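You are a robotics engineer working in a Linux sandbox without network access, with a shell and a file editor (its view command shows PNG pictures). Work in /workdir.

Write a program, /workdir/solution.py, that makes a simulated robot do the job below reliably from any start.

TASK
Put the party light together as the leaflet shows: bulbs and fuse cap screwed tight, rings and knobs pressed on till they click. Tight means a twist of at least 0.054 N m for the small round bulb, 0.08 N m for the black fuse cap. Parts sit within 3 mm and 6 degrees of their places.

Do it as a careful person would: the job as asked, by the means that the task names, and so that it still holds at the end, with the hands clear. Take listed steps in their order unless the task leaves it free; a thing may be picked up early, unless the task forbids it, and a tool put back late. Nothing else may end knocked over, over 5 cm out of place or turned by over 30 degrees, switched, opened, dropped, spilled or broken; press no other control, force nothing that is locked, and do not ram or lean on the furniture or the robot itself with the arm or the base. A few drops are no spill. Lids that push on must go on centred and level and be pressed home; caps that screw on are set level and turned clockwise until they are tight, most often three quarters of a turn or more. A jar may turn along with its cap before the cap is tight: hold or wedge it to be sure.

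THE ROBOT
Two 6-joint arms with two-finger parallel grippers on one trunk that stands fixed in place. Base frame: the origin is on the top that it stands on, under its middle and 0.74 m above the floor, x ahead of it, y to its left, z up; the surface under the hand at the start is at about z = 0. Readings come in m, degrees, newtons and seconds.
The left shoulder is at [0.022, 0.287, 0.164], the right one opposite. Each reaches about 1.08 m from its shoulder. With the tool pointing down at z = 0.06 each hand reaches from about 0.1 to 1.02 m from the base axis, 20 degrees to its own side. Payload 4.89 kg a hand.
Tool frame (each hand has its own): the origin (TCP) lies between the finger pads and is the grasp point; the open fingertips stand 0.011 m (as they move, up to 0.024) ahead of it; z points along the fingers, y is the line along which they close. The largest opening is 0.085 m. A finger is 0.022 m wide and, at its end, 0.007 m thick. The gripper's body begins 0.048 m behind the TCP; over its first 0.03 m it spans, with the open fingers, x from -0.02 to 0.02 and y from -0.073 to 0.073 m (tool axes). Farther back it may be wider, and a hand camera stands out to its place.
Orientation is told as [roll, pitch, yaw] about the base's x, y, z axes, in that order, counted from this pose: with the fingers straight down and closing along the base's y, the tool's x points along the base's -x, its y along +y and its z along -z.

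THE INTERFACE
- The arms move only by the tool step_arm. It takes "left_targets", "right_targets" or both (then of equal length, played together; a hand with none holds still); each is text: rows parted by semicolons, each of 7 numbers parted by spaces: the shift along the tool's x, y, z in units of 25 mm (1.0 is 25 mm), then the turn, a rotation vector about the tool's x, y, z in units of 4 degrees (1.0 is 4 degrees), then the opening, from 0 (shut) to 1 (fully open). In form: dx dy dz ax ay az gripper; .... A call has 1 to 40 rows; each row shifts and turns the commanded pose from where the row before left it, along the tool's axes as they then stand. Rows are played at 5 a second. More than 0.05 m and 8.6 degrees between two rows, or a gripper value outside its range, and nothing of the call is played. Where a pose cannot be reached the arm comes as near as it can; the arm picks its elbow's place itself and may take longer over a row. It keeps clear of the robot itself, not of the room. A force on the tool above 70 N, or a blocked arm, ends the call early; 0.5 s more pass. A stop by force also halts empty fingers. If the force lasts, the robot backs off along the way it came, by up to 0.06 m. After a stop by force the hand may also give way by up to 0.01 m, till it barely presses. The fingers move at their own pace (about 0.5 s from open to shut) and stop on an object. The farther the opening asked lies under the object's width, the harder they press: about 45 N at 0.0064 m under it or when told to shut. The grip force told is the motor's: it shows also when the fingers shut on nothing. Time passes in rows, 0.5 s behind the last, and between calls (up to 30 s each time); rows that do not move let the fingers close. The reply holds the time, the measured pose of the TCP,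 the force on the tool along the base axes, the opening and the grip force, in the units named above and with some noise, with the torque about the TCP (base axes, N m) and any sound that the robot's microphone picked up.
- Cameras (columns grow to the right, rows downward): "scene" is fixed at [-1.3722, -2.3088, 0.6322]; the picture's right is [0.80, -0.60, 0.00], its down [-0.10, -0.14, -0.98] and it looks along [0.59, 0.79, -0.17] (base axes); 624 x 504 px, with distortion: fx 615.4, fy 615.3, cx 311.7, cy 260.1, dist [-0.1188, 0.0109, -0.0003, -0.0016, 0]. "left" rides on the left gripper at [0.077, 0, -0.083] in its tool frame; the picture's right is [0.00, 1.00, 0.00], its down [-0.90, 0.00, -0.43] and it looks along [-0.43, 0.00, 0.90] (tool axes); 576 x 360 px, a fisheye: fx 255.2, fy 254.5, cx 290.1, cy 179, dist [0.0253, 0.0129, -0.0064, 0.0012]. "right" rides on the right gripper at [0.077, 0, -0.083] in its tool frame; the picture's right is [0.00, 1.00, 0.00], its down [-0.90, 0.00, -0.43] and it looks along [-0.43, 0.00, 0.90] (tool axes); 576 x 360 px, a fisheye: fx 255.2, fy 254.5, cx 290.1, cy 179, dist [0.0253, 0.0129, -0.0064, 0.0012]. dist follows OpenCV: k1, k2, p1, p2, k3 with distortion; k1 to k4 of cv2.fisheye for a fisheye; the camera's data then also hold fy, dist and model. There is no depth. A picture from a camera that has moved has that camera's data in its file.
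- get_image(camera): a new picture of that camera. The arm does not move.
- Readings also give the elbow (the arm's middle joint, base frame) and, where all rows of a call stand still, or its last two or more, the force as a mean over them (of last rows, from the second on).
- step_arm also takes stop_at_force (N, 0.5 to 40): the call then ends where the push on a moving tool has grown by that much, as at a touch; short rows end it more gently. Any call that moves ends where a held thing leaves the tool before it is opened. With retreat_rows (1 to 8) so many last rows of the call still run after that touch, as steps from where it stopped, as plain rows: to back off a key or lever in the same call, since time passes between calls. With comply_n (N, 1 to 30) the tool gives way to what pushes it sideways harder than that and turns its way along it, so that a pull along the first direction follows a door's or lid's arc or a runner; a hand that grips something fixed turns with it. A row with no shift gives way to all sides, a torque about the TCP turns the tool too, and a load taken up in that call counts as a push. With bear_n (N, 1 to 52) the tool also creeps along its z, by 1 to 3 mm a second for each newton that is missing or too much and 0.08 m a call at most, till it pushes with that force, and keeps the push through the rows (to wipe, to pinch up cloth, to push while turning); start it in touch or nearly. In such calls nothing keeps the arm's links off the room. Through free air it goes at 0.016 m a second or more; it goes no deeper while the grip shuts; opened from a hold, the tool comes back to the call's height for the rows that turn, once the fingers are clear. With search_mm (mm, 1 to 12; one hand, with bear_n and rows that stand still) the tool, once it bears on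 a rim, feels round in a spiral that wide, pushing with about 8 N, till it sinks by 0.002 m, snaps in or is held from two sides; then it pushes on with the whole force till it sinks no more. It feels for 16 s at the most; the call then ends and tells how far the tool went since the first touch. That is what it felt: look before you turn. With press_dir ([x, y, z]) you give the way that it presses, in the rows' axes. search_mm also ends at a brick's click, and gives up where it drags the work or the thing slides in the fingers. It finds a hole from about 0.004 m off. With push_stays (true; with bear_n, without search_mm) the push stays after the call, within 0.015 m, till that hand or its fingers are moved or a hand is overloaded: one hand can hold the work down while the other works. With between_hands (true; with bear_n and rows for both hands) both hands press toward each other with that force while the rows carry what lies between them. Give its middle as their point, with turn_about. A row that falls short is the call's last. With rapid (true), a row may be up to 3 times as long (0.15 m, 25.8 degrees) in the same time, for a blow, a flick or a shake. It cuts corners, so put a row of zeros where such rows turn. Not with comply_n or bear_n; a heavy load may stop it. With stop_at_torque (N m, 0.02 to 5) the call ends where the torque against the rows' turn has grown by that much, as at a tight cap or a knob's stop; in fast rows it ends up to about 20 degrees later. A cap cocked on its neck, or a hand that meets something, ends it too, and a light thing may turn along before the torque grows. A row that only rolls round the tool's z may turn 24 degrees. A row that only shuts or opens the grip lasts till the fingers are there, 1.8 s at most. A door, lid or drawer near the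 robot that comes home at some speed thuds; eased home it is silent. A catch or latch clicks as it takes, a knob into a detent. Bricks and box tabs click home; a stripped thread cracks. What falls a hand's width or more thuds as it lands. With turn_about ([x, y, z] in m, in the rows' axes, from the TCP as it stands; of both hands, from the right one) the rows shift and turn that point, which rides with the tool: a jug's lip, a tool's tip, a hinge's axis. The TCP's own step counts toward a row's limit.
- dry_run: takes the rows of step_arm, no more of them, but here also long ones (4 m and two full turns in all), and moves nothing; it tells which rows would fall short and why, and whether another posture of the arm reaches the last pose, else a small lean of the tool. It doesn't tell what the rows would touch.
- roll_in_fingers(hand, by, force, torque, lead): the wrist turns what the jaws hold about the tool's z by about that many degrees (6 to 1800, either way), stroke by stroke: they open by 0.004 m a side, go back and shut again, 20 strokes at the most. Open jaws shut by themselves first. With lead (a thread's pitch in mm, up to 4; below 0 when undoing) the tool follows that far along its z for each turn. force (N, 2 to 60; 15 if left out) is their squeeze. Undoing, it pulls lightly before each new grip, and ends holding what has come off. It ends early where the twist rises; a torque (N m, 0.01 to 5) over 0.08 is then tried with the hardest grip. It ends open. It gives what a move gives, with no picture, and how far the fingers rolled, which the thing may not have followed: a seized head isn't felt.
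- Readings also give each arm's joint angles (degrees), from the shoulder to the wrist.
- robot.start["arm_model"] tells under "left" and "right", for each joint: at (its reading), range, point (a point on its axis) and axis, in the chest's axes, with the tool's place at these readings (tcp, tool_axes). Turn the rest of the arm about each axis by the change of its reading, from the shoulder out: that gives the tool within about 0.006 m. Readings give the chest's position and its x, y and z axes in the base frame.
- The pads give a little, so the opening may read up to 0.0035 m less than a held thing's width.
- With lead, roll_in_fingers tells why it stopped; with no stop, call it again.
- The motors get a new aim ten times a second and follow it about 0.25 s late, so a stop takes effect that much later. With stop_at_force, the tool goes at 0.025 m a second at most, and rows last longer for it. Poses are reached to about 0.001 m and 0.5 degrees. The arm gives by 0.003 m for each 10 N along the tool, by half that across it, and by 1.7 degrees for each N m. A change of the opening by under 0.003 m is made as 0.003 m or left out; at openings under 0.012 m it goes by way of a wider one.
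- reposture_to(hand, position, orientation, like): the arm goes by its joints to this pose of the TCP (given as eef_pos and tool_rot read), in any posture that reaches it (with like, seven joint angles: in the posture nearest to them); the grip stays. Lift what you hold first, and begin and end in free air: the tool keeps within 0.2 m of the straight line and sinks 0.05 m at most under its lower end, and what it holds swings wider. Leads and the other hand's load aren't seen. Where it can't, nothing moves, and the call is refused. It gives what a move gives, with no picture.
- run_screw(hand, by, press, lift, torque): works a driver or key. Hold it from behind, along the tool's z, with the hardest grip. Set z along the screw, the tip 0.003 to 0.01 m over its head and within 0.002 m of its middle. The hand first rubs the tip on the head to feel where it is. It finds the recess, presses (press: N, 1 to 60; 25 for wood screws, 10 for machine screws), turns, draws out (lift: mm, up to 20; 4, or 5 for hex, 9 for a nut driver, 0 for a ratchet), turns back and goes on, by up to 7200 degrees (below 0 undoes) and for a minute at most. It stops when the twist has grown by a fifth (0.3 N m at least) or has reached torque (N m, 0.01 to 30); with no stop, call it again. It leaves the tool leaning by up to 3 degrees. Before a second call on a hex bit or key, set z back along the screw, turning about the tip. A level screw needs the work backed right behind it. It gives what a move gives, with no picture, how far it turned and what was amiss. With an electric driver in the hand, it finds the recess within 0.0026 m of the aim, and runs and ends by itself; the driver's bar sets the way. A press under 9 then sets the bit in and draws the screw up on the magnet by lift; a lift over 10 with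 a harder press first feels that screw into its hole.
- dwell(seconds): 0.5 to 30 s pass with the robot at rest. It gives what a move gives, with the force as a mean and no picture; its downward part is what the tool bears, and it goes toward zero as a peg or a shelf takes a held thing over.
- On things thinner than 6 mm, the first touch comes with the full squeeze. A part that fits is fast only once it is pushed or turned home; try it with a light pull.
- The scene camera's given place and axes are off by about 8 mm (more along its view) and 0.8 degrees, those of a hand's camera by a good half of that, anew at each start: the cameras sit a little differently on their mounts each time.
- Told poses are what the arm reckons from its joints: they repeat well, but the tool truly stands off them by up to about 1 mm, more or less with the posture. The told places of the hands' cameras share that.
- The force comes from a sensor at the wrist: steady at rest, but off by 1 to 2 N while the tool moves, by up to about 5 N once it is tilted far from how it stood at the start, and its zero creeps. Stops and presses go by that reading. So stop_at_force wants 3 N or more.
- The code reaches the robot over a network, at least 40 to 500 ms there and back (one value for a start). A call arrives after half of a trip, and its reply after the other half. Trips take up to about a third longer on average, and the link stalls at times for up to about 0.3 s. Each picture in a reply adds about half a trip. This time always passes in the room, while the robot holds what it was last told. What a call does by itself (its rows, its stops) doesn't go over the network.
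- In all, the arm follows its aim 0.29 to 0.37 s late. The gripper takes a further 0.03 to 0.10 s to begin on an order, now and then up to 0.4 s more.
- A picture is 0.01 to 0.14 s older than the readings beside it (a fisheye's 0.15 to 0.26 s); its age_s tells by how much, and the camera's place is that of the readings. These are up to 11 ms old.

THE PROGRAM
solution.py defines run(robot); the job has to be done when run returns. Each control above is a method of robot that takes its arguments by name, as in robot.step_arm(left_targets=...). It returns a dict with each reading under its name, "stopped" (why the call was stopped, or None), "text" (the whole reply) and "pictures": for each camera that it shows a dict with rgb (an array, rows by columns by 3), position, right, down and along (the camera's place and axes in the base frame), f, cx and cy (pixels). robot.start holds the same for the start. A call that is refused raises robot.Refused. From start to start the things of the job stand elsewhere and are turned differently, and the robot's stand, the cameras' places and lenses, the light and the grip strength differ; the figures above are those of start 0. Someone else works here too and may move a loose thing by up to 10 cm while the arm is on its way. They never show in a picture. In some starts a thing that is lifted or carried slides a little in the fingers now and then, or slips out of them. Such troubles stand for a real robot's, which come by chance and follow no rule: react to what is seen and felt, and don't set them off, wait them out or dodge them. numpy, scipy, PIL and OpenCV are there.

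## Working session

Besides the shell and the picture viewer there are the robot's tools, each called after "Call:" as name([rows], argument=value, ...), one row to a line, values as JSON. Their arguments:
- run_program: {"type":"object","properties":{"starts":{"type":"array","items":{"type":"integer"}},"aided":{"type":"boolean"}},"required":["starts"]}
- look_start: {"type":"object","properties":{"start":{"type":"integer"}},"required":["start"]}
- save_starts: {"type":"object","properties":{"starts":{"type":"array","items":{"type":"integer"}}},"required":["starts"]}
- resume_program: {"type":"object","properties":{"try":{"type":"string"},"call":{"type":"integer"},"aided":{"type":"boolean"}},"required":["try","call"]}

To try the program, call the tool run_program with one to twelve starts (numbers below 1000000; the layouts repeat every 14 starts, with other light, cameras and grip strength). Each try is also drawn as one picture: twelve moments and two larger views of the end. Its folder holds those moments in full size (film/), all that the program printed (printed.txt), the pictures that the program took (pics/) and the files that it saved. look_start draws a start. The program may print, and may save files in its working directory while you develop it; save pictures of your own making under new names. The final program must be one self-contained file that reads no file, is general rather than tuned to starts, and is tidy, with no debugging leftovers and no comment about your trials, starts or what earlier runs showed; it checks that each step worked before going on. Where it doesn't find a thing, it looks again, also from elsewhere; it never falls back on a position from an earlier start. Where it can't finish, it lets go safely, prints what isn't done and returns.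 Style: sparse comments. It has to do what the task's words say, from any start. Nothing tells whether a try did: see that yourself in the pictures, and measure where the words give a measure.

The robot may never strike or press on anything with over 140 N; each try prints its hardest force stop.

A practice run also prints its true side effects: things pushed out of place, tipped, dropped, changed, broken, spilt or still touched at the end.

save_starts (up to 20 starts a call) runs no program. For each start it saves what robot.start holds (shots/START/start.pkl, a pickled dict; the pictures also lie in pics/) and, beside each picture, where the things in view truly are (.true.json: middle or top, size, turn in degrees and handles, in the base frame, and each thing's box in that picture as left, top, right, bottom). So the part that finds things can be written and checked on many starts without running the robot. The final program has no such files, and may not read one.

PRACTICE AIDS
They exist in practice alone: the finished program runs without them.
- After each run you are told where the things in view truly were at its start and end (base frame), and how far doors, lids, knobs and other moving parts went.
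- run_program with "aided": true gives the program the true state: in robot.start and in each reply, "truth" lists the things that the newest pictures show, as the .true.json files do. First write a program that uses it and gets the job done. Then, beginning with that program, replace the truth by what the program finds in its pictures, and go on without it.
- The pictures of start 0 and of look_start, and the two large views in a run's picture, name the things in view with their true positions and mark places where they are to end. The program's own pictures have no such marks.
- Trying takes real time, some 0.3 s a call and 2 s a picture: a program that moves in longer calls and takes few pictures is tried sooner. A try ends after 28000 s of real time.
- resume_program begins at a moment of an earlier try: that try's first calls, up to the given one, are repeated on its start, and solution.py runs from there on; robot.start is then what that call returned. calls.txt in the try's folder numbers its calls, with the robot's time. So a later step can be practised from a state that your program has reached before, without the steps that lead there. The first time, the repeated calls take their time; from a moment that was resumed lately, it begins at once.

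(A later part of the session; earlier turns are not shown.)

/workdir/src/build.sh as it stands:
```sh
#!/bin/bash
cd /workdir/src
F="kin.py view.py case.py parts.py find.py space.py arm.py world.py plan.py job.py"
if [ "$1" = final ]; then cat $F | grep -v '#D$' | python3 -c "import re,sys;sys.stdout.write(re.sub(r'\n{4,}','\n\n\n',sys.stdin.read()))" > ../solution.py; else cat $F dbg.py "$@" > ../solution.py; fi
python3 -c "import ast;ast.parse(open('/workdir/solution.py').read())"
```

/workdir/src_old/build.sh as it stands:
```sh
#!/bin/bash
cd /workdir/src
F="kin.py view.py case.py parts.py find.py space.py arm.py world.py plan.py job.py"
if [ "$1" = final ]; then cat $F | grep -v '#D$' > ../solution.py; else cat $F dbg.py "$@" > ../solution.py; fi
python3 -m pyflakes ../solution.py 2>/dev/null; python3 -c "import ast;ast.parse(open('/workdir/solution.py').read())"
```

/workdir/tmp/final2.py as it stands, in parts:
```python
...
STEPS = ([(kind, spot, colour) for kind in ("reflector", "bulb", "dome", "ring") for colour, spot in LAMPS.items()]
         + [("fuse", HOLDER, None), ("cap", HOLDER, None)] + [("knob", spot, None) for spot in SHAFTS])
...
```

Call:
run_program(starts=[221,222,223,224,225,226,227,228,229,230,232,234])

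```text
start 221: the program ran to its end; ended at 1542 s after 706 calls; force stops 0; side effects: none; picture: runs/043_start221/film.png
truly, at the start (base frame, m): party light case middle [0.305, 0.04, 0.039], turned -90.0 degrees; lamp reflector middle [0.46, 0.058, 0.007], turned -103.0 degrees; red lamp dome middle [0.323, 0.492, 0.026], turned 80.0 degrees; lamp reflector middle [0.032, 0.281, 0.007], turned -35.0 degrees; yellow lamp dome middle [0.408, 0.344, 0.026], turned 171.0 degrees; lamp reflector middle [0.207, 0.485, 0.007], turned 9.0 degrees; green lamp dome middle [0.458, 0.153, 0.026], turned -120.0 degrees; lamp reflector middle [0.451, 0.258, 0.007], turned 102.0 degrees; blue lamp dome middle [0.14, 0.273, 0.026], turned 43.0 degrees; cartridge fuse middle [0.218, -0.381, 0.021], turned -88.0 degrees; small round bulb middle [0.501, -0.336, 0.01], turned 10.0 degrees; chrome dome ring middle [0.146, 0.006, 0.007], turned -127.0 degrees; small round bulb middle [0.391, -0.331, 0.01], turned 52.0 degrees; chrome dome ring middle [0.306, -0.227, 0.007], turned -54.0 degrees; small round bulb middle [0.498, -0.399, 0.01], turned -56.0 degrees; chrome dome ring middle [0.406, -0.235, 0.007], turned 151.0 degrees
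truly, at the end (base frame, m): party light case middle [0.305, 0.04, 0.039], turned -90.0 degrees; red lamp dome middle [0.332, 0.171, 0.09], turned 76.0 degrees; yellow lamp dome middle [0.333, 0.083, 0.09], turned 126.0 degrees; green lamp dome middle [0.332, -0.003, 0.09], turned 165.0 degrees; blue lamp dome middle [0.332, -0.092, 0.09], turned -82.0 degrees; cartridge fuse middle [0.259, -0.092, 0.074], turned 49.0 degrees; chrome dome ring middle [0.332, 0.172, 0.065], turned -64.0 degrees; chrome dome ring middle [0.332, -0.092, 0.065], turned -34.0 degrees; chrome dome ring middle [0.332, 0.084, 0.065], turned -165.0 degrees; chrome dome ring middle [0.332, -0.004, 0.065], turned 23.0 degrees; cream control knob middle [0.259, 0.172, 0.069], turned 91.0 degrees; cream control knob middle [0.259, 0.1, 0.069], turned 84.0 degrees; black fuse cap middle [0.259, -0.092, 0.084], turned 127.0 degrees; insulating tape middle [0.6, -0.49, 0.01], turned -90.0 degrees; dish soap middle [0.65, -0.38, 0.113], turned -102.0 degrees

start 222: the program ran to its end; ended at 1576 s after 779 calls; force stops 0; side effects: none; picture: runs/043_start222/film.png
truly, at the start (base frame, m): party light case middle [0.296, 0.047, 0.039], turned -91.0 degrees; lamp reflector middle [0.339, 0.361, 0.007], turned 163.0 degrees; red lamp dome middle [0.273, 0.451, 0.026], turned -89.0 degrees; lamp reflector middle [0.085, 0.304, 0.007], turned -158.0 degrees; yellow lamp dome middle [0.468, 0.208, 0.026], turned -92.0 degrees; lamp reflector middle [0.193, 0.397, 0.007], turned 155.0 degrees; green lamp dome middle [0.174, 0.52, 0.026], turned 137.0 degrees; lamp reflector middle [0.154, 0.09, 0.007], turned -84.0 degrees; blue lamp dome middle [0.431, 0.468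, 0.026], turned 11.0 degrees; cartridge fuse middle [0.223, -0.395, 0.021], turned -91.0 degrees; small round bulb middle [0.452, -0.008, 0.01], turned 88.0 degrees; chrome dome ring middle [0.361, -0.25, 0.007], turned -17.0 degrees; small round bulb middle [0.53, -0.326, 0.01], turned 5.0 degrees; chrome dome ring middle [0.448, -0.512, 0.007], turned -101.0 degrees; small round bulb middle [0.118, 0.026, 0.01], turned 14.0 degrees; chrome dome ring middle [0.496, -0.234, 0.007], turned 139.0 degrees
truly, at the end (base frame, m): party light case middle [0.295, 0.047, 0.039], turned -91.0 degrees; red lamp dome middle [0.326, 0.179, 0.09], turned -49.0 degrees; yellow lamp dome middle [0.323, 0.091, 0.09], turned -61.0 degrees; green lamp dome middle [0.322, 0.003, 0.09], turned 32.0 degrees; blue lamp dome middle [0.32, -0.085, 0.09], turned -66.0 degrees; chrome dome ring middle [0.323, 0.091, 0.065], turned 12.0 degrees; chrome dome ring middle [0.325, 0.178, 0.065], turned -11.0 degrees; chrome dome ring middle [0.319, -0.085, 0.065], turned 155.0 degrees; chrome dome ring middle [0.321, 0.003, 0.065], turned 149.0 degrees; cream control knob middle [0.251, 0.108, 0.069], turned 2.0 degrees; cream control knob middle [0.252, 0.18, 0.069], turned -69.0 degrees; black fuse cap middle [0.246, -0.084, 0.084], turned 79.0 degrees; wire basket middle [0.6, 0.48, 0.075], turned -86.0 degrees

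start 223: the program ran to its end; ended at 1798 s after 763 calls; force stops 0; side effects: none; picture: runs/043_start223/film.png
truly, at the start (base frame, m): party light case middle [0.305, 0.14, 0.039], turned -90.0 degrees; lamp reflector middle [0.294, 0.393, 0.007], turned -156.0 degrees; red lamp dome middle [0.149, 0.256, 0.026], turned 106.0 degrees; lamp reflector middle [0.176, 0.167, 0.007], turned -56.0 degrees; yellow lamp dome middle [0.372, 0.56, 0.026], turned 19.0 degrees; lamp reflector middle [0.131, 0.561, 0.007], turned -155.0 degrees; green lamp dome middle [0.305, 0.643, 0.026], turned -94.0 degrees; lamp reflector middle [0.388, 0.452, 0.007], turned 78.0 degrees; blue lamp dome middle [0.408, 0.372, 0.026], turned 150.0 degrees; cartridge fuse middle [0.278, -0.311, 0.021], turned -80.0 degrees; small round bulb middle [0.126, -0.192, 0.01], turned -142.0 degrees; chrome dome ring middle [0.519, -0.279, 0.007], turned -25.0 degrees; small round bulb middle [0.06, -0.099, 0.01], turned -72.0 degrees; chrome dome ring middle [0.377, -0.172, 0.007], turned -84.0 degrees; small round bulb middle [0.145, -0.039, 0.01], turned 135.0 degrees; chrome dome ring middle [0.149, 0.071, 0.007], turned -132.0 degrees
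truly, at the end (base frame, m): party light case middle [0.303, 0.139, 0.039], turned -91.0 degrees; red lamp dome middle [0.333, 0.271, 0.09], turned 14.0 degrees; yellow lamp dome middle [0.332, 0.183, 0.09], turned 4.0 degrees; green lamp dome middle [0.33, 0.095, 0.09], turned 132.0 degrees; blue lamp dome middle [0.329, 0.007, 0.09], turned 89.0 degrees; chrome dome ring middle [0.331, 0.183, 0.065], turned 20.0 degrees; chrome dome ring middle [0.332, 0.271, 0.065], turned -40.0 degrees; chrome dome ring middle [0.33, 0.095, 0.065], turned -130.0 degrees; chrome dome ring middle [0.328, 0.007, 0.065], turned 167.0 degrees; cream control knob middle [0.259, 0.272, 0.069], turned 167.0 degrees; cream control knob middle [0.258, 0.2, 0.069], turned 59.0 degrees; black fuse cap middle [0.255, 0.008, 0.084], turned -178.0 degrees; wire basket middle [0.6, 0.58, 0.075], turned -86.0 degrees

start 224: the program ran to its end; ended at 1804 s after 806 calls; force stops 0; side effects: none; picture: runs/043_start224/film.png
truly, at the start (base frame, m): party light case middle [0.353, -0.007, 0.039], turned -91.0 degrees; lamp reflector middle [0.296, 0.43, 0.007], turned -86.0 degrees; red lamp dome middle [0.013, 0.198, 0.026], turned -86.0 degrees; lamp reflector middle [0.151, 0.114, 0.007], turned 126.0 degrees; yellow lamp dome middle [0.398, 0.278, 0.026], turned -11.0 degrees; lamp reflector middle [0.222, 0.222, 0.007], turned -121.0 degrees; green lamp dome middle [0.193, 0.348, 0.026], turned -37.0 degrees; lamp reflector middle [0.348, 0.359, 0.007], turned 133.0 degrees; blue lamp dome middle [0.311, 0.266, 0.026], turned 170.0 degrees; cartridge fuse middle [0.228, -0.436, 0.021], turned -90.0 degrees; small round bulb middle [0.218, -0.045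, 0.01], turned -107.0 degrees; chrome dome ring middle [0.162, 0.036, 0.007], turned -94.0 degrees; small round bulb middle [0.348, -0.246, 0.01], turned -153.0 degrees; chrome dome ring middle [0.043, -0.301, 0.007], turned 172.0 degrees; small round bulb middle [0.146, -0.526, 0.01], turned 56.0 degrees; chrome dome ring middle [0.358, -0.503, 0.007], turned -80.0 degrees
truly, at the end (base frame, m): party light case middle [0.354, -0.006, 0.039], turned -92.0 degrees; red lamp dome middle [0.385, 0.124, 0.09], turned -118.0 degrees; yellow lamp dome middle [0.382, 0.037, 0.09], turned 35.0 degrees; green lamp dome middle [0.38, -0.05, 0.09], turned -178.0 degrees; blue lamp dome middle [0.377, -0.139, 0.09], turned 63.0 degrees; chrome dome ring middle [0.385, 0.125, 0.065], turned -22.0 degrees; chrome dome ring middle [0.377, -0.139, 0.065], turned -117.0 degrees; chrome dome ring middle [0.382, 0.037, 0.065], turned 9.0 degrees; chrome dome ring middle [0.38, -0.051, 0.065], turned -142.0 degrees; cream control knob middle [0.31, 0.055, 0.069], turned -82.0 degrees; cream control knob middle [0.312, 0.127, 0.069], turned -155.0 degrees; black fuse cap middle [0.304, -0.137, 0.084], turned -134.0 degrees; insulating tape middle [0.6, -0.54, 0.01], turned -90.0 degrees; wire basket middle [0.6, 0.43, 0.075], turned -86.0 degrees; dish soap middle [0.65, -0.43, 0.113], turned -102.0 degrees; bulb block middle [0.227, -0.336, 0.008], turned -90.0 degrees

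start 225: the program ran to its end; ended at 1706 s after 764 calls; force stops 0; side effects: none; picture: runs/043_start225/film.png
truly, at the start (base frame, m): party light case middle [0.229, 0.139, 0.039], turned 1.0 degrees; lamp reflector middle [0.4, 0.588, 0.007], turned -132.0 degrees; red lamp dome middle [0.317, 0.35, 0.026], turned 106.0 degrees; lamp reflector middle [0.269, 0.494, 0.007], turned -24.0 degrees; yellow lamp dome middle [0.309, 0.646, 0.026], turned -16.0 degrees; lamp reflector middle [0.191, 0.386, 0.007], turned -3.0 degrees; green lamp dome middle [0.211, 0.565, 0.026], turned 100.0 degrees; lamp reflector middle [0.122, 0.314, 0.007], turned 150.0 degrees; blue lamp dome middle [0.403, 0.355, 0.026], turned -87.0 degrees; small round bulb middle [0.406, -0.138, 0.01], turned 171.0 degrees; chrome dome ring middle [0.563, -0.234, 0.007], turned 164.0 degrees; small round bulb middle [0.413, -0.01, 0.01], turned -160.0 degrees; chrome dome ring middle [0.298, -0.33, 0.007], turned 1.0 degrees; small round bulb middle [0.592, -0.153, 0.01], turned 76.0 degrees; chrome dome ring middle [0.303, -0.073, 0.007], turned -164.0 degrees; small round bulb middle [0.257, -0.151, 0.01], turned -69.0 degrees
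truly, at the end (base frame, m): party light case middle [0.229, 0.141, 0.039], turned 1.0 degrees; red lamp dome middle [0.098, 0.166, 0.09], turned -163.0 degrees; yellow lamp dome middle [0.186, 0.168, 0.09], turned 44.0 degrees; green lamp dome middle [0.272, 0.169, 0.09], turned -80.0 degrees; blue lamp dome middle [0.361, 0.171, 0.09], turned -118.0 degrees; chrome dome ring middle [0.273, 0.169, 0.065], turned 103.0 degrees; chrome dome ring middle [0.361, 0.17, 0.065], turned 61.0 degrees; chrome dome ring middle [0.097, 0.166, 0.065], turned 1.0 degrees; chrome dome ring middle [0.185, 0.167, 0.065], turned -140.0 degrees; cream control knob middle [0.17, 0.094, 0.069], turned 140.0 degrees; cream control knob middle [0.098, 0.093, 0.069], turned -76.0 degrees; black fuse cap middle [0.362, 0.097, 0.084], turned -94.0 degrees; insulating tape middle [0.6, -0.39, 0.01], turned -90.0 degrees

start 226: the program ran to its end; ended at 1735 s after 705 calls; force stops 0; side effects: none; picture: runs/043_start226/film.png
truly, at the start (base frame, m): party light case middle [0.301, -0.058, 0.039], turned -89.0 degrees; lamp reflector middle [0.423, 0.404, 0.007], turned 143.0 degrees; red lamp dome middle [0.125, 0.229, 0.026], turned -58.0 degrees; lamp reflector middle [0.226, 0.237, 0.007], turned 55.0 degrees; yellow lamp dome middle [0.415, 0.266, 0.026], turned 65.0 degrees; lamp reflector middle [0.422, -0.01, 0.007], turned -8.0 degrees; green lamp dome middle [0.129, -0.014, 0.026], turned 174.0 degrees; lamp reflector middle [0.11, 0.074, 0.007], turned -20.0 degrees; blue lamp dome middle [0.261, 0.377, 0.026], turned -11.0 degrees; cartridge fuse middle [0.215, -0.478, 0.021], turned -87.0 degrees; small round bulb middle [0.419, -0.316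, 0.01], turned 69.0 degrees; chrome dome ring middle [0.132, -0.567, 0.007], turned -52.0 degrees; small round bulb middle [0.352, -0.287, 0.01], turned 146.0 degrees; chrome dome ring middle [0.341, -0.381, 0.007], turned 12.0 degrees; small round bulb middle [0.56, -0.327, 0.01], turned -130.0 degrees; chrome dome ring middle [0.473, -0.556, 0.007], turned -178.0 degrees
truly, at the end (base frame, m): party light case middle [0.301, -0.058, 0.039], turned -89.0 degrees; lamp reflector middle [0.329, -0.189, 0.071], turned 97.0 degrees; red lamp dome middle [0.327, 0.074, 0.09], turned -58.0 degrees; yellow lamp dome middle [0.328, -0.014, 0.09], turned 110.0 degrees; green lamp dome middle [0.329, -0.101, 0.09], turned -172.0 degrees; blue lamp dome middle [0.33, -0.189, 0.09], turned -135.0 degrees; cartridge fuse middle [0.256, -0.19, 0.074], turned 18.0 degrees; chrome dome ring middle [0.328, -0.101, 0.065], turned -53.0 degrees; chrome dome ring middle [0.329, -0.189, 0.065], turned 42.0 degrees; chrome dome ring middle [0.327, -0.013, 0.065], turned -104.0 degrees; small round bulb middle [0.329, -0.189, 0.085], turned 51.0 degrees; chrome dome ring middle [0.326, 0.075, 0.065], turned 132.0 degrees; cream control knob middle [0.254, 0.002, 0.069], turned 179.0 degrees; cream control knob middle [0.253, 0.074, 0.069], turned -135.0 degrees; black fuse cap middle [0.256, -0.19, 0.084], turned 11.0 degrees; bulb block middle [0.21, -0.378, 0.008], turned -87.0 degrees

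start 227: the program ran to its end; ended at 1812 s after 770 calls; force stops 0; side effects: none; picture: runs/043_start227/film.png
truly, at the start (base frame, m): party light case middle [0.328, 0.052, 0.039], turned -89.0 degrees; lamp reflector middle [0.235, 0.463, 0.007], turned -43.0 degrees; red lamp dome middle [0.178, 0.338, 0.026], turned 72.0 degrees; lamp reflector middle [0.144, 0.145, 0.007], turned 175.0 degrees; yellow lamp dome middle [0.35, 0.446, 0.026], turned -107.0 degrees; lamp reflector middle [0.163, 0.528, 0.007], turned -27.0 degrees; green lamp dome middle [0.056, 0.115, 0.026], turned -14.0 degrees; lamp reflector middle [0.291, 0.34, 0.007], turned -75.0 degrees; blue lamp dome middle [0.424, 0.315, 0.026], turned -101.0 degrees; cartridge fuse middle [0.218, -0.402, 0.021], turned -89.0 degrees; small round bulb middle [0.12, -0.065, 0.01], turned 77.0 degrees; chrome dome ring middle [0.446, -0.301, 0.007], turned -125.0 degrees; small round bulb middle [0.21, 0.156, 0.01], turned -37.0 degrees; chrome dome ring middle [0.271, -0.496, 0.007], turned -67.0 degrees; small round bulb middle [0.195, 0.04, 0.01], turned 108.0 degrees; chrome dome ring middle [0.389, -0.199, 0.007], turned -176.0 degrees
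truly, at the end (base frame, m): party light case middle [0.328, 0.052, 0.039], turned -90.0 degrees; red lamp dome middle [0.356, 0.184, 0.09], turned 27.0 degrees; yellow lamp dome middle [0.356, 0.095, 0.09], turned -107.0 degrees; green lamp dome middle [0.356, 0.008, 0.09], turned -44.0 degrees; blue lamp dome middle [0.357, -0.08, 0.09], turned -159.0 degrees; chrome dome ring middle [0.355, 0.096, 0.065], turned -95.0 degrees; chrome dome ring middle [0.355, 0.008, 0.065], turned -98.0 degrees; chrome dome ring middle [0.355, 0.184, 0.065], turned -160.0 degrees; chrome dome ring middle [0.356, -0.08, 0.065], turned -44.0 degrees; cream control knob middle [0.282, 0.183, 0.069], turned -115.0 degrees; cream control knob middle [0.282, 0.111, 0.069], turned 174.0 degrees; black fuse cap middle [0.283, -0.081, 0.084], turned -49.0 degrees; insulating tape middle [0.6, -0.49, 0.01], turned -90.0 degrees; dish soap middle [0.65, -0.38, 0.113], turned -102.0 degrees; bulb block middle [0.216, -0.302, 0.008], turned -89.0 degrees

start 228: the program ran to its end; ended at 1713 s after 747 calls; force stops 0; side effects: none; picture: runs/043_start228/film.png
truly, at the start (base frame, m): party light case middle [0.305, 0.14, 0.039], turned -90.0 degrees; lamp reflector middle [0.179, 0.659, 0.007], turned -177.0 degrees; red lamp dome middle [0.422, 0.569, 0.026], turned 158.0 degrees; lamp reflector middle [0.16, 0.253, 0.007], turned -108.0 degrees; yellow lamp dome middle [0.307, 0.681, 0.026], turned 94.0 degrees; lamp reflector middle [0.26, 0.395, 0.007], turned -19.0 degrees; green lamp dome middle [0.226, 0.511, 0.026], turned 91.0 degrees; lamp reflector middle [0.441, 0.318, 0.007], turned 7.0 degrees; blue lamp dome middle [0.328, 0.491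, 0.026], turned -57.0 degrees; cartridge fuse middle [0.255, -0.292, 0.021], turned -83.0 degrees; small round bulb middle [0.434, 0.144, 0.01], turned -138.0 degrees; chrome dome ring middle [0.357, -0.181, 0.007], turned 58.0 degrees; small round bulb middle [0.434, -0.066, 0.01], turned 115.0 degrees; chrome dome ring middle [0.121, -0.015, 0.007], turned 160.0 degrees; small round bulb middle [0.226, -0.366, 0.01], turned 120.0 degrees; chrome dome ring middle [0.476, -0.248, 0.007], turned -34.0 degrees
truly, at the end (base frame, m): party light case middle [0.305, 0.14, 0.039], turned -90.0 degrees; red lamp dome middle [0.332, 0.272, 0.09], turned 158.0 degrees; yellow lamp dome middle [0.331, 0.185, 0.09], turned 4.0 degrees; green lamp dome middle [0.333, 0.097, 0.09], turned 1.0 degrees; blue lamp dome middle [0.333, 0.009, 0.09], turned -147.0 degrees; chrome dome ring middle [0.332, 0.184, 0.065], turned 88.0 degrees; chrome dome ring middle [0.332, 0.008, 0.065], turned 145.0 degrees; chrome dome ring middle [0.331, 0.272, 0.065], turned 26.0 degrees; chrome dome ring middle [0.332, 0.096, 0.065], turned -175.0 degrees; cream control knob middle [0.259, 0.2, 0.069], turned -3.0 degrees; cream control knob middle [0.258, 0.272, 0.069], turned 44.0 degrees; black fuse cap middle [0.259, 0.008, 0.084], turned 156.0 degrees; insulating tape middle [0.6, -0.39, 0.01], turned -90.0 degrees

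start 229: the program ran to its end; ended at 1602 s after 695 calls; force stops 0; side effects: none; picture: runs/043_start229/film.png
truly, at the start (base frame, m): party light case middle [0.28, 0.13, 0.039], turned -90.0 degrees; lamp reflector middle [0.437, 0.265, 0.007], turned -152.0 degrees; red lamp dome middle [0.198, 0.539, 0.026], turned -125.0 degrees; lamp reflector middle [0.147, 0.317, 0.007], turned -18.0 degrees; yellow lamp dome middle [0.339, 0.424, 0.026], turned -147.0 degrees; lamp reflector middle [0.305, 0.557, 0.007], turned 101.0 degrees; green lamp dome middle [0.415, 0.666, 0.026], turned -145.0 degrees; lamp reflector middle [0.246, 0.66, 0.007], turned 172.0 degrees; blue lamp dome middle [0.426, 0.438, 0.026], turned 172.0 degrees; cartridge fuse middle [0.228, -0.33, 0.021], turned -94.0 degrees; small round bulb middle [0.356, -0.336, 0.01], turned -93.0 degrees; chrome dome ring middle [0.121, -0.098, 0.007], turned 103.0 degrees; small round bulb middle [0.086, -0.007, 0.01], turned 113.0 degrees; chrome dome ring middle [0.346, -0.133, 0.007], turned -102.0 degrees; small round bulb middle [0.432, -0.31, 0.01], turned -114.0 degrees; chrome dome ring middle [0.095, 0.079, 0.007], turned -169.0 degrees
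truly, at the end (base frame, m): party light case middle [0.279, 0.13, 0.039], turned -91.0 degrees; red lamp dome middle [0.307, 0.262, 0.09], turned -125.0 degrees; yellow lamp dome middle [0.307, 0.174, 0.09], turned -177.0 degrees; green lamp dome middle [0.306, 0.086, 0.09], turned 123.0 degrees; blue lamp dome middle [0.305, -0.002, 0.09], turned 97.0 degrees; chrome dome ring middle [0.307, 0.262, 0.065], turned -56.0 degrees; chrome dome ring middle [0.307, 0.174, 0.065], turned -176.0 degrees; cream control knob middle [0.234, 0.263, 0.069], turned -139.0 degrees; cream control knob middle [0.234, 0.191, 0.069], turned 172.0 degrees; black fuse cap middle [0.232, -0.001, 0.084], turned -1.0 degrees; wire basket middle [0.6, 0.58, 0.075], turned -86.0 degrees

start 230: the program ran to its end; ended at 401 s after 1051 calls; force stops 0; side effects: party reflector is still touched; picture: runs/043_start230/film.png
truly, at the start (base frame, m): party light case middle [0.305, 0.14, 0.039], turned -90.0 degrees; lamp reflector middle [0.18, 0.184, 0.007], turned -155.0 degrees; red lamp dome middle [0.357, 0.407, 0.026], turned -106.0 degrees; lamp reflector middle [0.068, 0.305, 0.007], turned -91.0 degrees; yellow lamp dome middle [0.425, 0.506, 0.026], turned 27.0 degrees; lamp reflector middle [0.177, 0.109, 0.007], turned -65.0 degrees; green lamp dome middle [0.185, 0.508, 0.026], turned 95.0 degrees; lamp reflector middle [0.177, 0.423, 0.007], turned -144.0 degrees; blue lamp dome middle [0.326, 0.582, 0.026], turned 12.0 degrees; cartridge fuse middle [0.244, -0.279, 0.021], turned -104.0 degrees; small round bulb middle [0.178, 0.033, 0.01], turned -45.0 degrees; chrome dome ring middle [0.447, 0.082, 0.007], turned 114.0 degrees; small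 round bulb middle [0.374, -0.155, 0.01], turned -108.0 degrees; chrome dome ring middle [0.383, -0.225, 0.007], turned -79.0 degrees; small round bulb middle [0.473, -0.207, 0.01], turned 135.0 degrees; chrome dome ring middle [0.444, -0.123, 0.007], turned 15.0 degrees
truly, at the end (base frame, m): party light case middle [0.305, 0.14, 0.039], turned -90.0 degrees; lamp reflector middle [0.333, 0.184, 0.071], turned -154.0 degrees; red lamp dome middle [0.357, 0.407, 0.026], turned -106.0 degrees; lamp reflector middle [0.333, 0.272, 0.071], turned -121.0 degrees; yellow lamp dome middle [0.425, 0.506, 0.026], turned 27.0 degrees; lamp reflector middle [0.331, 0.096, 0.071], turned -64.0 degrees; green lamp dome middle [0.185, 0.508, 0.026], turned 95.0 degrees; lamp reflector middle [0.177, 0.423, 0.024], turned -145.0 degrees; blue lamp dome middle [0.326, 0.582, 0.026], turned 12.0 degrees; cartridge fuse middle [0.244, -0.279, 0.021], turned -104.0 degrees; small round bulb middle [0.178, 0.033, 0.01], turned -45.0 degrees; chrome dome ring middle [0.447, 0.082, 0.007], turned 114.0 degrees; small round bulb middle [0.374, -0.155, 0.01], turned -108.0 degrees; chrome dome ring middle [0.383, -0.225, 0.007], turned -79.0 degrees; small round bulb middle [0.473, -0.207, 0.01], turned 135.0 degrees; chrome dome ring middle [0.444, -0.123, 0.007], turned 15.0 degrees
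Stopped: there is no room to put the reflector down. Not done: blue reflector, red bulb, yellow bulb, green bulb, blue bulb, red dome, yellow dome, green dome, blue dome, red ring, yellow ring, green ring, blue ring, fuse, cap, knob, knob
Still in the right hand: there is no room to put the reflector down.

start 232: the program ran to its end; ended at 1736 s after 675 calls; force stops 0; side effects: none; picture: runs/043_start232/film.png
truly, at the start (base frame, m): party light case middle [0.288, -0.012, 0.039], turned -92.0 degrees; lamp reflector middle [0.399, 0.306, 0.007], turned -175.0 degrees; red lamp dome middle [0.399, 0.474, 0.026], turned 86.0 degrees; lamp reflector middle [0.266, 0.304, 0.007], turned 178.0 degrees; yellow lamp dome middle [0.019, 0.151, 0.026], turned -148.0 degrees; lamp reflector middle [0.306, 0.224, 0.007], turned -150.0 degrees; green lamp dome middle [0.215, 0.411, 0.026], turned 98.0 degrees; lamp reflector middle [0.155, 0.089, 0.007], turned 123.0 degrees; blue lamp dome middle [0.434, 0.014, 0.026], turned -166.0 degrees; cartridge fuse middle [0.183, -0.446, 0.021], turned -81.0 degrees; small round bulb middle [0.384, -0.432, 0.01], turned -175.0 degrees; chrome dome ring middle [0.307, -0.266, 0.007], turned -91.0 degrees; small round bulb middle [0.272, -0.436, 0.01], turned 51.0 degrees; chrome dome ring middle [0.503, -0.286, 0.007], turned -80.0 degrees; small round bulb middle [0.137, -0.029, 0.01], turned -10.0 degrees; chrome dome ring middle [0.41, -0.26, 0.007], turned -82.0 degrees
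truly, at the end (base frame, m): party light case middle [0.289, -0.011, 0.039], turned -93.0 degrees; red lamp dome middle [0.322, 0.119, 0.09], turned 117.0 degrees; lamp reflector middle [0.314, -0.057, 0.071], turned 148.0 degrees; yellow lamp dome middle [0.318, 0.031, 0.09], turned -119.0 degrees; green lamp dome middle [0.315, -0.056, 0.09], turned -67.0 degrees; lamp reflector middle [0.31, -0.144, 0.071], turned 108.0 degrees; blue lamp dome middle [0.31, -0.144, 0.09], turned -179.0 degrees; chrome dome ring middle [0.314, -0.057, 0.065], turned 179.0 degrees; chrome dome ring middle [0.321, 0.119, 0.065], turned 55.0 degrees; small round bulb middle [0.31, -0.145, 0.085], turned 18.0 degrees; chrome dome ring middle [0.318, 0.031, 0.065], turned -36.0 degrees; small round bulb middle [0.314, -0.057, 0.085], turned 79.0 degrees; chrome dome ring middle [0.31, -0.145, 0.065], turned 152.0 degrees; cream control knob middle [0.249, 0.122, 0.069], turned 135.0 degrees; cream control knob middle [0.245, 0.05, 0.069], turned 38.0 degrees; black fuse cap middle [0.237, -0.141, 0.084], turned 144.0 degrees

start 234: the program ran to its end; ended at 1809 s after 776 calls; force stops 0; side effects: none; picture: runs/043_start234/film.png
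truly, at the start (base frame, m): party light case middle [0.316, 0.11, 0.039], turned -91.0 degrees; lamp reflector middle [0.072, 0.207, 0.007], turned -97.0 degrees; red lamp dome middle [0.23, 0.464, 0.026], turned 47.0 degrees; lamp reflector middle [0.219, 0.363, 0.007], turned -112.0 degrees; lamp reflector middle [0.337, 0.363, 0.007], turned 70.0 degrees; green lamp dome middle [0.411, 0.504, 0.026], turned 60.0 degrees; lamp reflector middle [0.239, 0.537, 0.007], turned 86.0 degrees; blue lamp dome middle [0.461, 0.118, 0.026], turned -40.0 degrees; cartridge fuse middle [0.225, -0.34, 0.021], turned -90.0 degrees; small round bulb middle [0.289, -0.27, 0.01], turned 80.0 degrees; chrome dome ring middle [0.146, 0.12, 0.007], turned -91.0 degrees; small round bulb middle [0.315, -0.362, 0.01], turned 43.0 degrees; chrome dome ring middle [0.52, -0.177, 0.007], turned 11.0 degrees; chrome dome ring middle [0.308, -0.146, 0.007], turned 100.0 degrees; small round bulb middle [0.115, -0.038, 0.01], turned 110.0 degrees; chrome dome ring middle [0.428, -0.142, 0.007], turned 132.0 degrees
truly, at the end (base frame, m): party light case middle [0.316, 0.109, 0.039], turned -91.0 degrees; red lamp dome middle [0.347, 0.24, 0.09], turned 78.0 degrees; yellow lamp dome middle [0.345, 0.152, 0.09], turned 64.0 degrees; green lamp dome middle [0.342, 0.065, 0.09], turned 0.0 degrees; blue lamp dome middle [0.34, -0.023, 0.09], turned 139.0 degrees; cartridge fuse middle [0.266, -0.022, 0.074], turned 30.0 degrees; chrome dome ring middle [0.344, 0.152, 0.065], turned -3.0 degrees; chrome dome ring middle [0.346, 0.24, 0.065], turned 56.0 degrees; chrome dome ring middle [0.342, 0.064, 0.065], turned 10.0 degrees; chrome dome ring middle [0.34, -0.024, 0.065], turned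 147.0 degrees; cream control knob middle [0.273, 0.242, 0.069], turned 169.0 degrees; cream control knob middle [0.271, 0.17, 0.069], turned 147.0 degrees; black fuse cap middle [0.267, -0.022, 0.084], turned 77.0 degrees; insulating tape middle [0.6, -0.44, 0.01], turned -90.0 degrees
```

```bash
cd /workdir; cmp solution.py tmp/final2.py && echo same; awk '{print $4}' runs/043_start230/calls.txt | uniq -c | tail -14 | tr '\n' ';'; cd src; cat > x8.py <<'E'

STEPS[:] = [s for s in STEPS if s[0] == 'reflector']
E
./build.sh x8.py
```

```text
same
      1 dry_run;      1 get_image;      1 step_arm;      1 get_image;      5 step_arm;    108 dry_run;      1 step_arm;    266 dry_run;      1 step_arm;    313 dry_run;      1 step_arm;    167 dry_run;      1 step_arm;     12 dry_run;
```

Call:
run_program(starts=[230], aided=true)

```text
start 230: the program ran to its end; ended at 317 s after 246 calls; force stops 0; side effects: none; picture: runs/044_start230/film.png
truly, at the start (base frame, m): party light case middle [0.305, 0.14, 0.039], turned -90.0 degrees; lamp reflector middle [0.18, 0.184, 0.007], turned -155.0 degrees; red lamp dome middle [0.357, 0.407, 0.026], turned -106.0 degrees; lamp reflector middle [0.068, 0.305, 0.007], turned -91.0 degrees; yellow lamp dome middle [0.425, 0.506, 0.026], turned 27.0 degrees; lamp reflector middle [0.177, 0.109, 0.007], turned -65.0 degrees; green lamp dome middle [0.185, 0.508, 0.026], turned 95.0 degrees; lamp reflector middle [0.177, 0.423, 0.007], turned -144.0 degrees; blue lamp dome middle [0.326, 0.582, 0.026], turned 12.0 degrees; cartridge fuse middle [0.244, -0.279, 0.021], turned -104.0 degrees; small round bulb middle [0.178, 0.033, 0.01], turned -45.0 degrees; chrome dome ring middle [0.447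, 0.082, 0.007], turned 114.0 degrees; small round bulb middle [0.374, -0.155, 0.01], turned -108.0 degrees; chrome dome ring middle [0.383, -0.225, 0.007], turned -79.0 degrees; small round bulb middle [0.473, -0.207, 0.01], turned 135.0 degrees; chrome dome ring middle [0.444, -0.123, 0.007], turned 15.0 degrees
truly, at the end (base frame, m): party light case middle [0.305, 0.14, 0.039], turned -90.0 degrees; lamp reflector middle [0.332, 0.096, 0.071], turned -171.0 degrees; red lamp dome middle [0.357, 0.407, 0.026], turned -106.0 degrees; lamp reflector middle [0.332, 0.273, 0.071], turned -120.0 degrees; yellow lamp dome middle [0.425, 0.506, 0.026], turned 27.0 degrees; lamp reflector middle [0.332, 0.185, 0.071], turned -33.0 degrees; green lamp dome middle [0.185, 0.508, 0.026], turned 95.0 degrees; lamp reflector middle [0.332, 0.007, 0.071], turned -171.0 degrees; blue lamp dome middle [0.326, 0.582, 0.026], turned 12.0 degrees; cartridge fuse middle [0.244, -0.279, 0.021], turned -104.0 degrees; small round bulb middle [0.178, 0.033, 0.01], turned -45.0 degrees; chrome dome ring middle [0.447, 0.082, 0.007], turned 114.0 degrees; small round bulb middle [0.374, -0.155, 0.01], turned -108.0 degrees; chrome dome ring middle [0.383, -0.225, 0.007], turned -79.0 degrees; small round bulb middle [0.473, -0.207, 0.01], turned 135.0 degrees; chrome dome ring middle [0.444, -0.123, 0.007], turned 15.0 degrees
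left 0 sim 316.6 real 345
```

```bash
cd /workdir; ls; ls src; wc -l src/*.py; cat src/build.sh; ls runs/043_start230; sed -n 150,215p runs/043_start230/calls.txt | cut -c1-200; wc -l runs/043_start230/calls.txt
```

```text
pics
runs
shots
solution.py
src
src_old
start0
tmp
arm.py
build.sh
case.py
dbg.py
find.py
job.py
kin.py
lab.py
parts.py
plan.py
space.py
view.py
world.py
x0.py
x1.py
x2.py
x3.py
x4.py
x5.py
x6.py
x7.py
x8.py
   182 src/arm.py
   117 src/case.py
    65 src/dbg.py
   235 src/find.py
   588 src/job.py
   128 src/kin.py
    34 src/lab.py
   160 src/parts.py
   132 src/plan.py
    51 src/space.py
   169 src/view.py
   136 src/world.py
    31 src/x0.py
    13 src/x1.py
     2 src/x2.py
    10 src/x3.py
    22 src/x4.py
     8 src/x5.py
     2 src/x6.py
     4 src/x7.py
     2 src/x8.py
  2091 total
#!/bin/bash
cd /workdir/src
F="kin.py view.py case.py parts.py find.py space.py arm.py world.py plan.py job.py"
if [ "$1" = final ]; then cat $F | grep -v '#D$' | python3 -c "import re,sys;sys.stdout.write(re.sub(r'\n{4,}','\n\n\n',sys.stdin.read()))" > ../solution.py; else cat $F dbg.py "$@" > ../solution.py; fi
python3 -c "import ast;ast.parse(open('/workdir/solution.py').read())"
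calls.txt
film
film.png
pics
printed.txt
solution.py
150 238.0 s step_arm
151 239.2 s step_arm
152 240.9 s step_arm
153 240.9 s get_image
154 241.7 s dry_run
155 250.4 s step_arm
156 251.2 s step_arm
157 251.3 s dry_run
158 251.4 s dry_run
159 251.5 s dry_run
160 251.6 s dry_run
161 251.7 s dry_run
162 251.8 s dry_run
163 252.0 s dry_run
164 260.6 s step_arm
165 260.7 s dry_run
166 260.8 s dry_run
167 260.9 s dry_run
168 261.0 s dry_run
169 261.1 s dry_run
170 261.3 s dry_run
171 269.9 s step_arm
172 274.6 s step_arm
173 274.6 s dry_run
174 274.7 s get_image
175 279.7 s step_arm
176 279.8 s get_image
177 281.1 s step_arm
178 283.6 s step_arm
179 285.2 s step_arm
180 286.4 s step_arm
181 287.3 s step_arm
182 287.4 s dry_run
183 287.5 s dry_run
184 287.6 s dry_run
185 287.8 s dry_run
186 287.9 s dry_run
187 288.0 s dry_run
188 288.1 s dry_run
189 288.2 s dry_run
190 288.3 s dry_run
191 288.4 s dry_run
192 288.5 s dry_run
193 288.7 s dry_run
194 288.8 s dry_run
195 288.9 s dry_run
196 289.0 s dry_run
197 289.1 s dry_run
198 289.2 s dry_run
199 289.3 s dry_run
200 289.4 s dry_run
201 289.6 s dry_run
202 289.7 s dry_run
203 289.8 s dry_run
204 289.9 s dry_run
205 290.0 s dry_run
206 290.1 s dry_run
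207 290.2 s dry_run
208 290.3 s dry_run
209 290.4 s dry_run
210 290.5 s dry_run
211 290.6 s dry_run
212 290.7 s dry_run
213 290.8 s dry_run
214 290.9 s dry_run
215 291.0 s dry_run
1051 runs/043_start230/calls.txt
```

```bash
cd /workdir; cat src/arm.py
```

```text
def angle_between(A, B):
    return np.degrees(np.linalg.norm(cv2.Rodrigues(A.T @ B)[0]))


def part_way(A, B, share):
    return A @ cv2.Rodrigues(cv2.Rodrigues(A.T @ B)[0] * share)[0]


def straight(start, goal, step=0.03):
    n = int(np.ceil(max(1, np.linalg.norm(goal[0] - start[0]) / step, angle_between(start[1], goal[1]) / 8)))
    return [(start[0] + (goal[0] - start[0]) * t, part_way(start[1], goal[1], t)) for t in np.arange(1, n + 1) / n]


def lifted(pose, rise):
    return pose[0] + rise * UP, pose[1]


def at_least(pose, z):
    return lifted(pose, max(z - pose[0][2], 0.0))


def hand_balls(width):
    """The gripper and its camera as balls (x, y, z, radius) in the tool frame."""
    y, z = width / 2, tip_reach(width)
    finger = [(x, y + 0.004, z - 0.004, 0.0045) for x in (-0.007, 0, 0.007)]
    finger += [(x, y + out, z - back, r) for x in (-0.006, 0.006) for out, back, r in
               ((0.005, 0.013, 0.006), (0.006, 0.024, 0.007), (0.008, 0.036, 0.01))]
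    finger += [(0, y + 0.015, z - 0.053, 0.019), (0, y / 2 + 0.024, z / 2 - 0.072, 0.025)]
    body = [(0, 0, -0.1, 0.044), (0, 0, -0.135, 0.044), (*CAMERA, 0.026), (0.05, 0, -0.115, 0.026)]
    return np.array(finger + [(a, -b, c, r) for a, b, c, r in finger] + body)


def beads(capsules):
    return np.vstack([np.linspace([*a, r], [*b, r], 2 + int(np.linalg.norm(b - a) / 0.04)) for a, b, r in zip(*capsules)])


def capsule_gap(balls, capsules):
    a, b, r = capsules
    offset, axis = balls[:, None, :3] - a, b - a
    share = np.clip((offset * axis).sum(-1) / ((axis**2).sum(-1) + 1e-12), 0, 1)
    return (np.linalg.norm(offset - share[..., None] * axis, axis=-1) - r - balls[:, 3:]).min()


class Slipped(Exception):
    """A held part has left the fingers."""


class Arm:
    """One arm; keeps track of the pose that it was last told, since rows count from there."""

    def __init__(self, rig, hand):
        self.rig, self.hand = rig, hand
        self.chain = Chain(hand, rig.robot.start["arm_model"][hand])
        self.aim, self.opening, self.mount = self.pose, 0.085, np.zeros(6)
        self.held = None  # the part between the fingers, in the tool frame
        self.parked = False

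    def reads(self, name):
        return np.array(self.rig.reading[f"{self.hand}_{name}"])

    @property
    def pose(self):
        return self.reads("eef_pos"), Rotation.from_euler("xyz", self.reads("tool_rot"), degrees=True).as_matrix() @ TOOL_DOWN

    @property
    def width(self):
        return float(self.reads("gripper_width"))

    @property
    def other(self):
        return next(arm for arm in self.rig.arms if arm is not self)

    def capsules(self, pose):
        """The whole arm with its hand, roughly."""
        p, R = pose
        ends = [p + np.array([[0, 0, z], CAMERA]) @ R.T for z in (-0.1, -0.04)]
        return joined(self.chain.links(self.chain.chart(p, R))[0], (*ends, np.array([0.075, 0.03])))

    def spare(self, pose):
        return self.chain.links(self.chain.chart(*pose))[1]

    def arc(self, start, goal, least=1):
        """Poses that lead from start to goal by turning the joints evenly."""
        a, b = self.chain.chart(*start), self.chain.chart(*goal)
        n = least
        while True:
            poses = [self.chain.pose(c) for c in np.linspace(a, b, n + 1)]
            excess = max(max(np.linalg.norm(u[0] - v[0]) / 0.04, angle_between(u[1], v[1]) / 8.2)
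                         for u, v in zip(poses, poses[1:]))
            if excess <= 1:
                return poses[1:]
            n = int(n * excess) + 1

    def rows(self, poses):
        (p, R), rows = self.aim, []
        for q, Q in poses:
            turned = np.degrees(Rotation.from_matrix(R.T @ Q).as_rotvec())
            rows.append([*(R.T @ (q - p) / 0.025), *(turned / 4), np.clip(self.opening / 0.085, 0, 1)])
            p, R = q, Q
        return {f"{self.hand}_targets": ";".join(" ".join(f"{value:.5f}" for value in row) for row in rows)}

    def settle(self, target=None):
        p, R = self.pose
        if target is None or np.linalg.norm(p - target[0]) > 0.0012 or angle_between(R, target[1]) > 0.45:
            self.aim = p, R
        else:
            self.aim = target[0] + 0.3 * (p - target[0]), part_way(target[1], R, 0.3)

    def at(self, pose, within=0.003):
        return bool(np.linalg.norm(self.pose[0] - pose[0]) < within and angle_between(self.pose[1], pose[1]) < 2)

    def play(self, poses, **options):
        """Plays the poses and rests at the last; gives the reply of the last call."""
        poses = [*poses, *poses[-1:] * 2]
        while True:
            now, poses = poses[:40], poses[40:]
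            reply = self.rig.call("step_arm", **self.rows(now), **options)
            lost = self.held is not None and not self.holds()
            cut = lost or reply["stopped"] is not None or "out of reach" in reply["text"]
            if cut or not poses:
                self.settle(None if cut or "bear_n" in options else now[-1])
                if lost:
                    raise Slipped(self)
                return reply
            self.aim = now[-1]

    def go(self, goal, step=0.03, **options):
        return self.play(straight(self.aim, goal, step), **options)

    def rise(self, height):
        goal = lifted(self.aim, height)
        if self.go(goal, 0.015)["stopped"]:
            self.go(goal, 0.015)

    def grip(self, width):
        self.opening = width
        self.rig.call("step_arm", **self.rows([self.aim]))

    def holds(self):
        return abs(self.width - self.held.shape.width) < 0.003 and self.reads("grip_force") > 5

    def can_follow(self, poses):
        picked = [poses[i] for i in np.unique(np.linspace(0, len(poses) - 1, 40).round().astype(int))]
        verdict = self.rig.robot.dry_run(**self.rows(picked))["text"]
        if "every row is in reach" not in verdict: note("   dry", self.hand, np.round(self.chain.chart(*poses[-1]), 2), np.round(self.other.chain.chart(*self.other.aim), 2), verdict[:330].replace("\n", " | "))  #D
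        return "every row is in reach" in verdict

    def look(self):
        picture = self.rig.call("get_image", camera=self.hand)["pictures"][self.hand]
        own = self.chain.links(self.chain.chart(*self.pose))[0]
        view = View(picture, self.pose[0], self.mount, self.width, joined(MAST, own, self.other.capsules(self.other.pose)))
        self.rig.keep(view, picture, self)  #D
        return view


class Rig:
    def __init__(self, robot):
        self.robot, self.reading, self.snaps = robot, robot.start, 0
        self.arms = [Arm(self, hand) for hand in HANDS]

    def call(self, name, **arguments):
        reply = getattr(self.robot, name)(**arguments)
        if "left_eef_pos" in reply or "right_eef_pos" in reply:
            self.reading = {**self.reading, **reply}
        self.snaps += any(line.startswith("heard") and "snap" in line for line in reply["text"].splitlines())
        self.log(name, arguments, reply)  #D
        return reply

    def move_both(self, goals):
        n = max(len(arm.arc(arm.aim, goal)) for arm, goal in zip(self.arms, goals)) + 1
        paths = [arm.arc(arm.aim, goal, n) + [goal] * 2 for arm, goal in zip(self.arms, goals)]
        for i in range(0, n + 2, 40):
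            left, right = (arm.rows(path[i: i + 40]) for arm, path in zip(self.arms, paths))
            reply = self.call("step_arm", **left, **right)
            for arm, path in zip(self.arms, paths):
                arm.aim = path[i: i + 40][-1]
            if reply["stopped"]:
                break
        for arm, goal in zip(self.arms, goals):
            arm.settle(goal)
```

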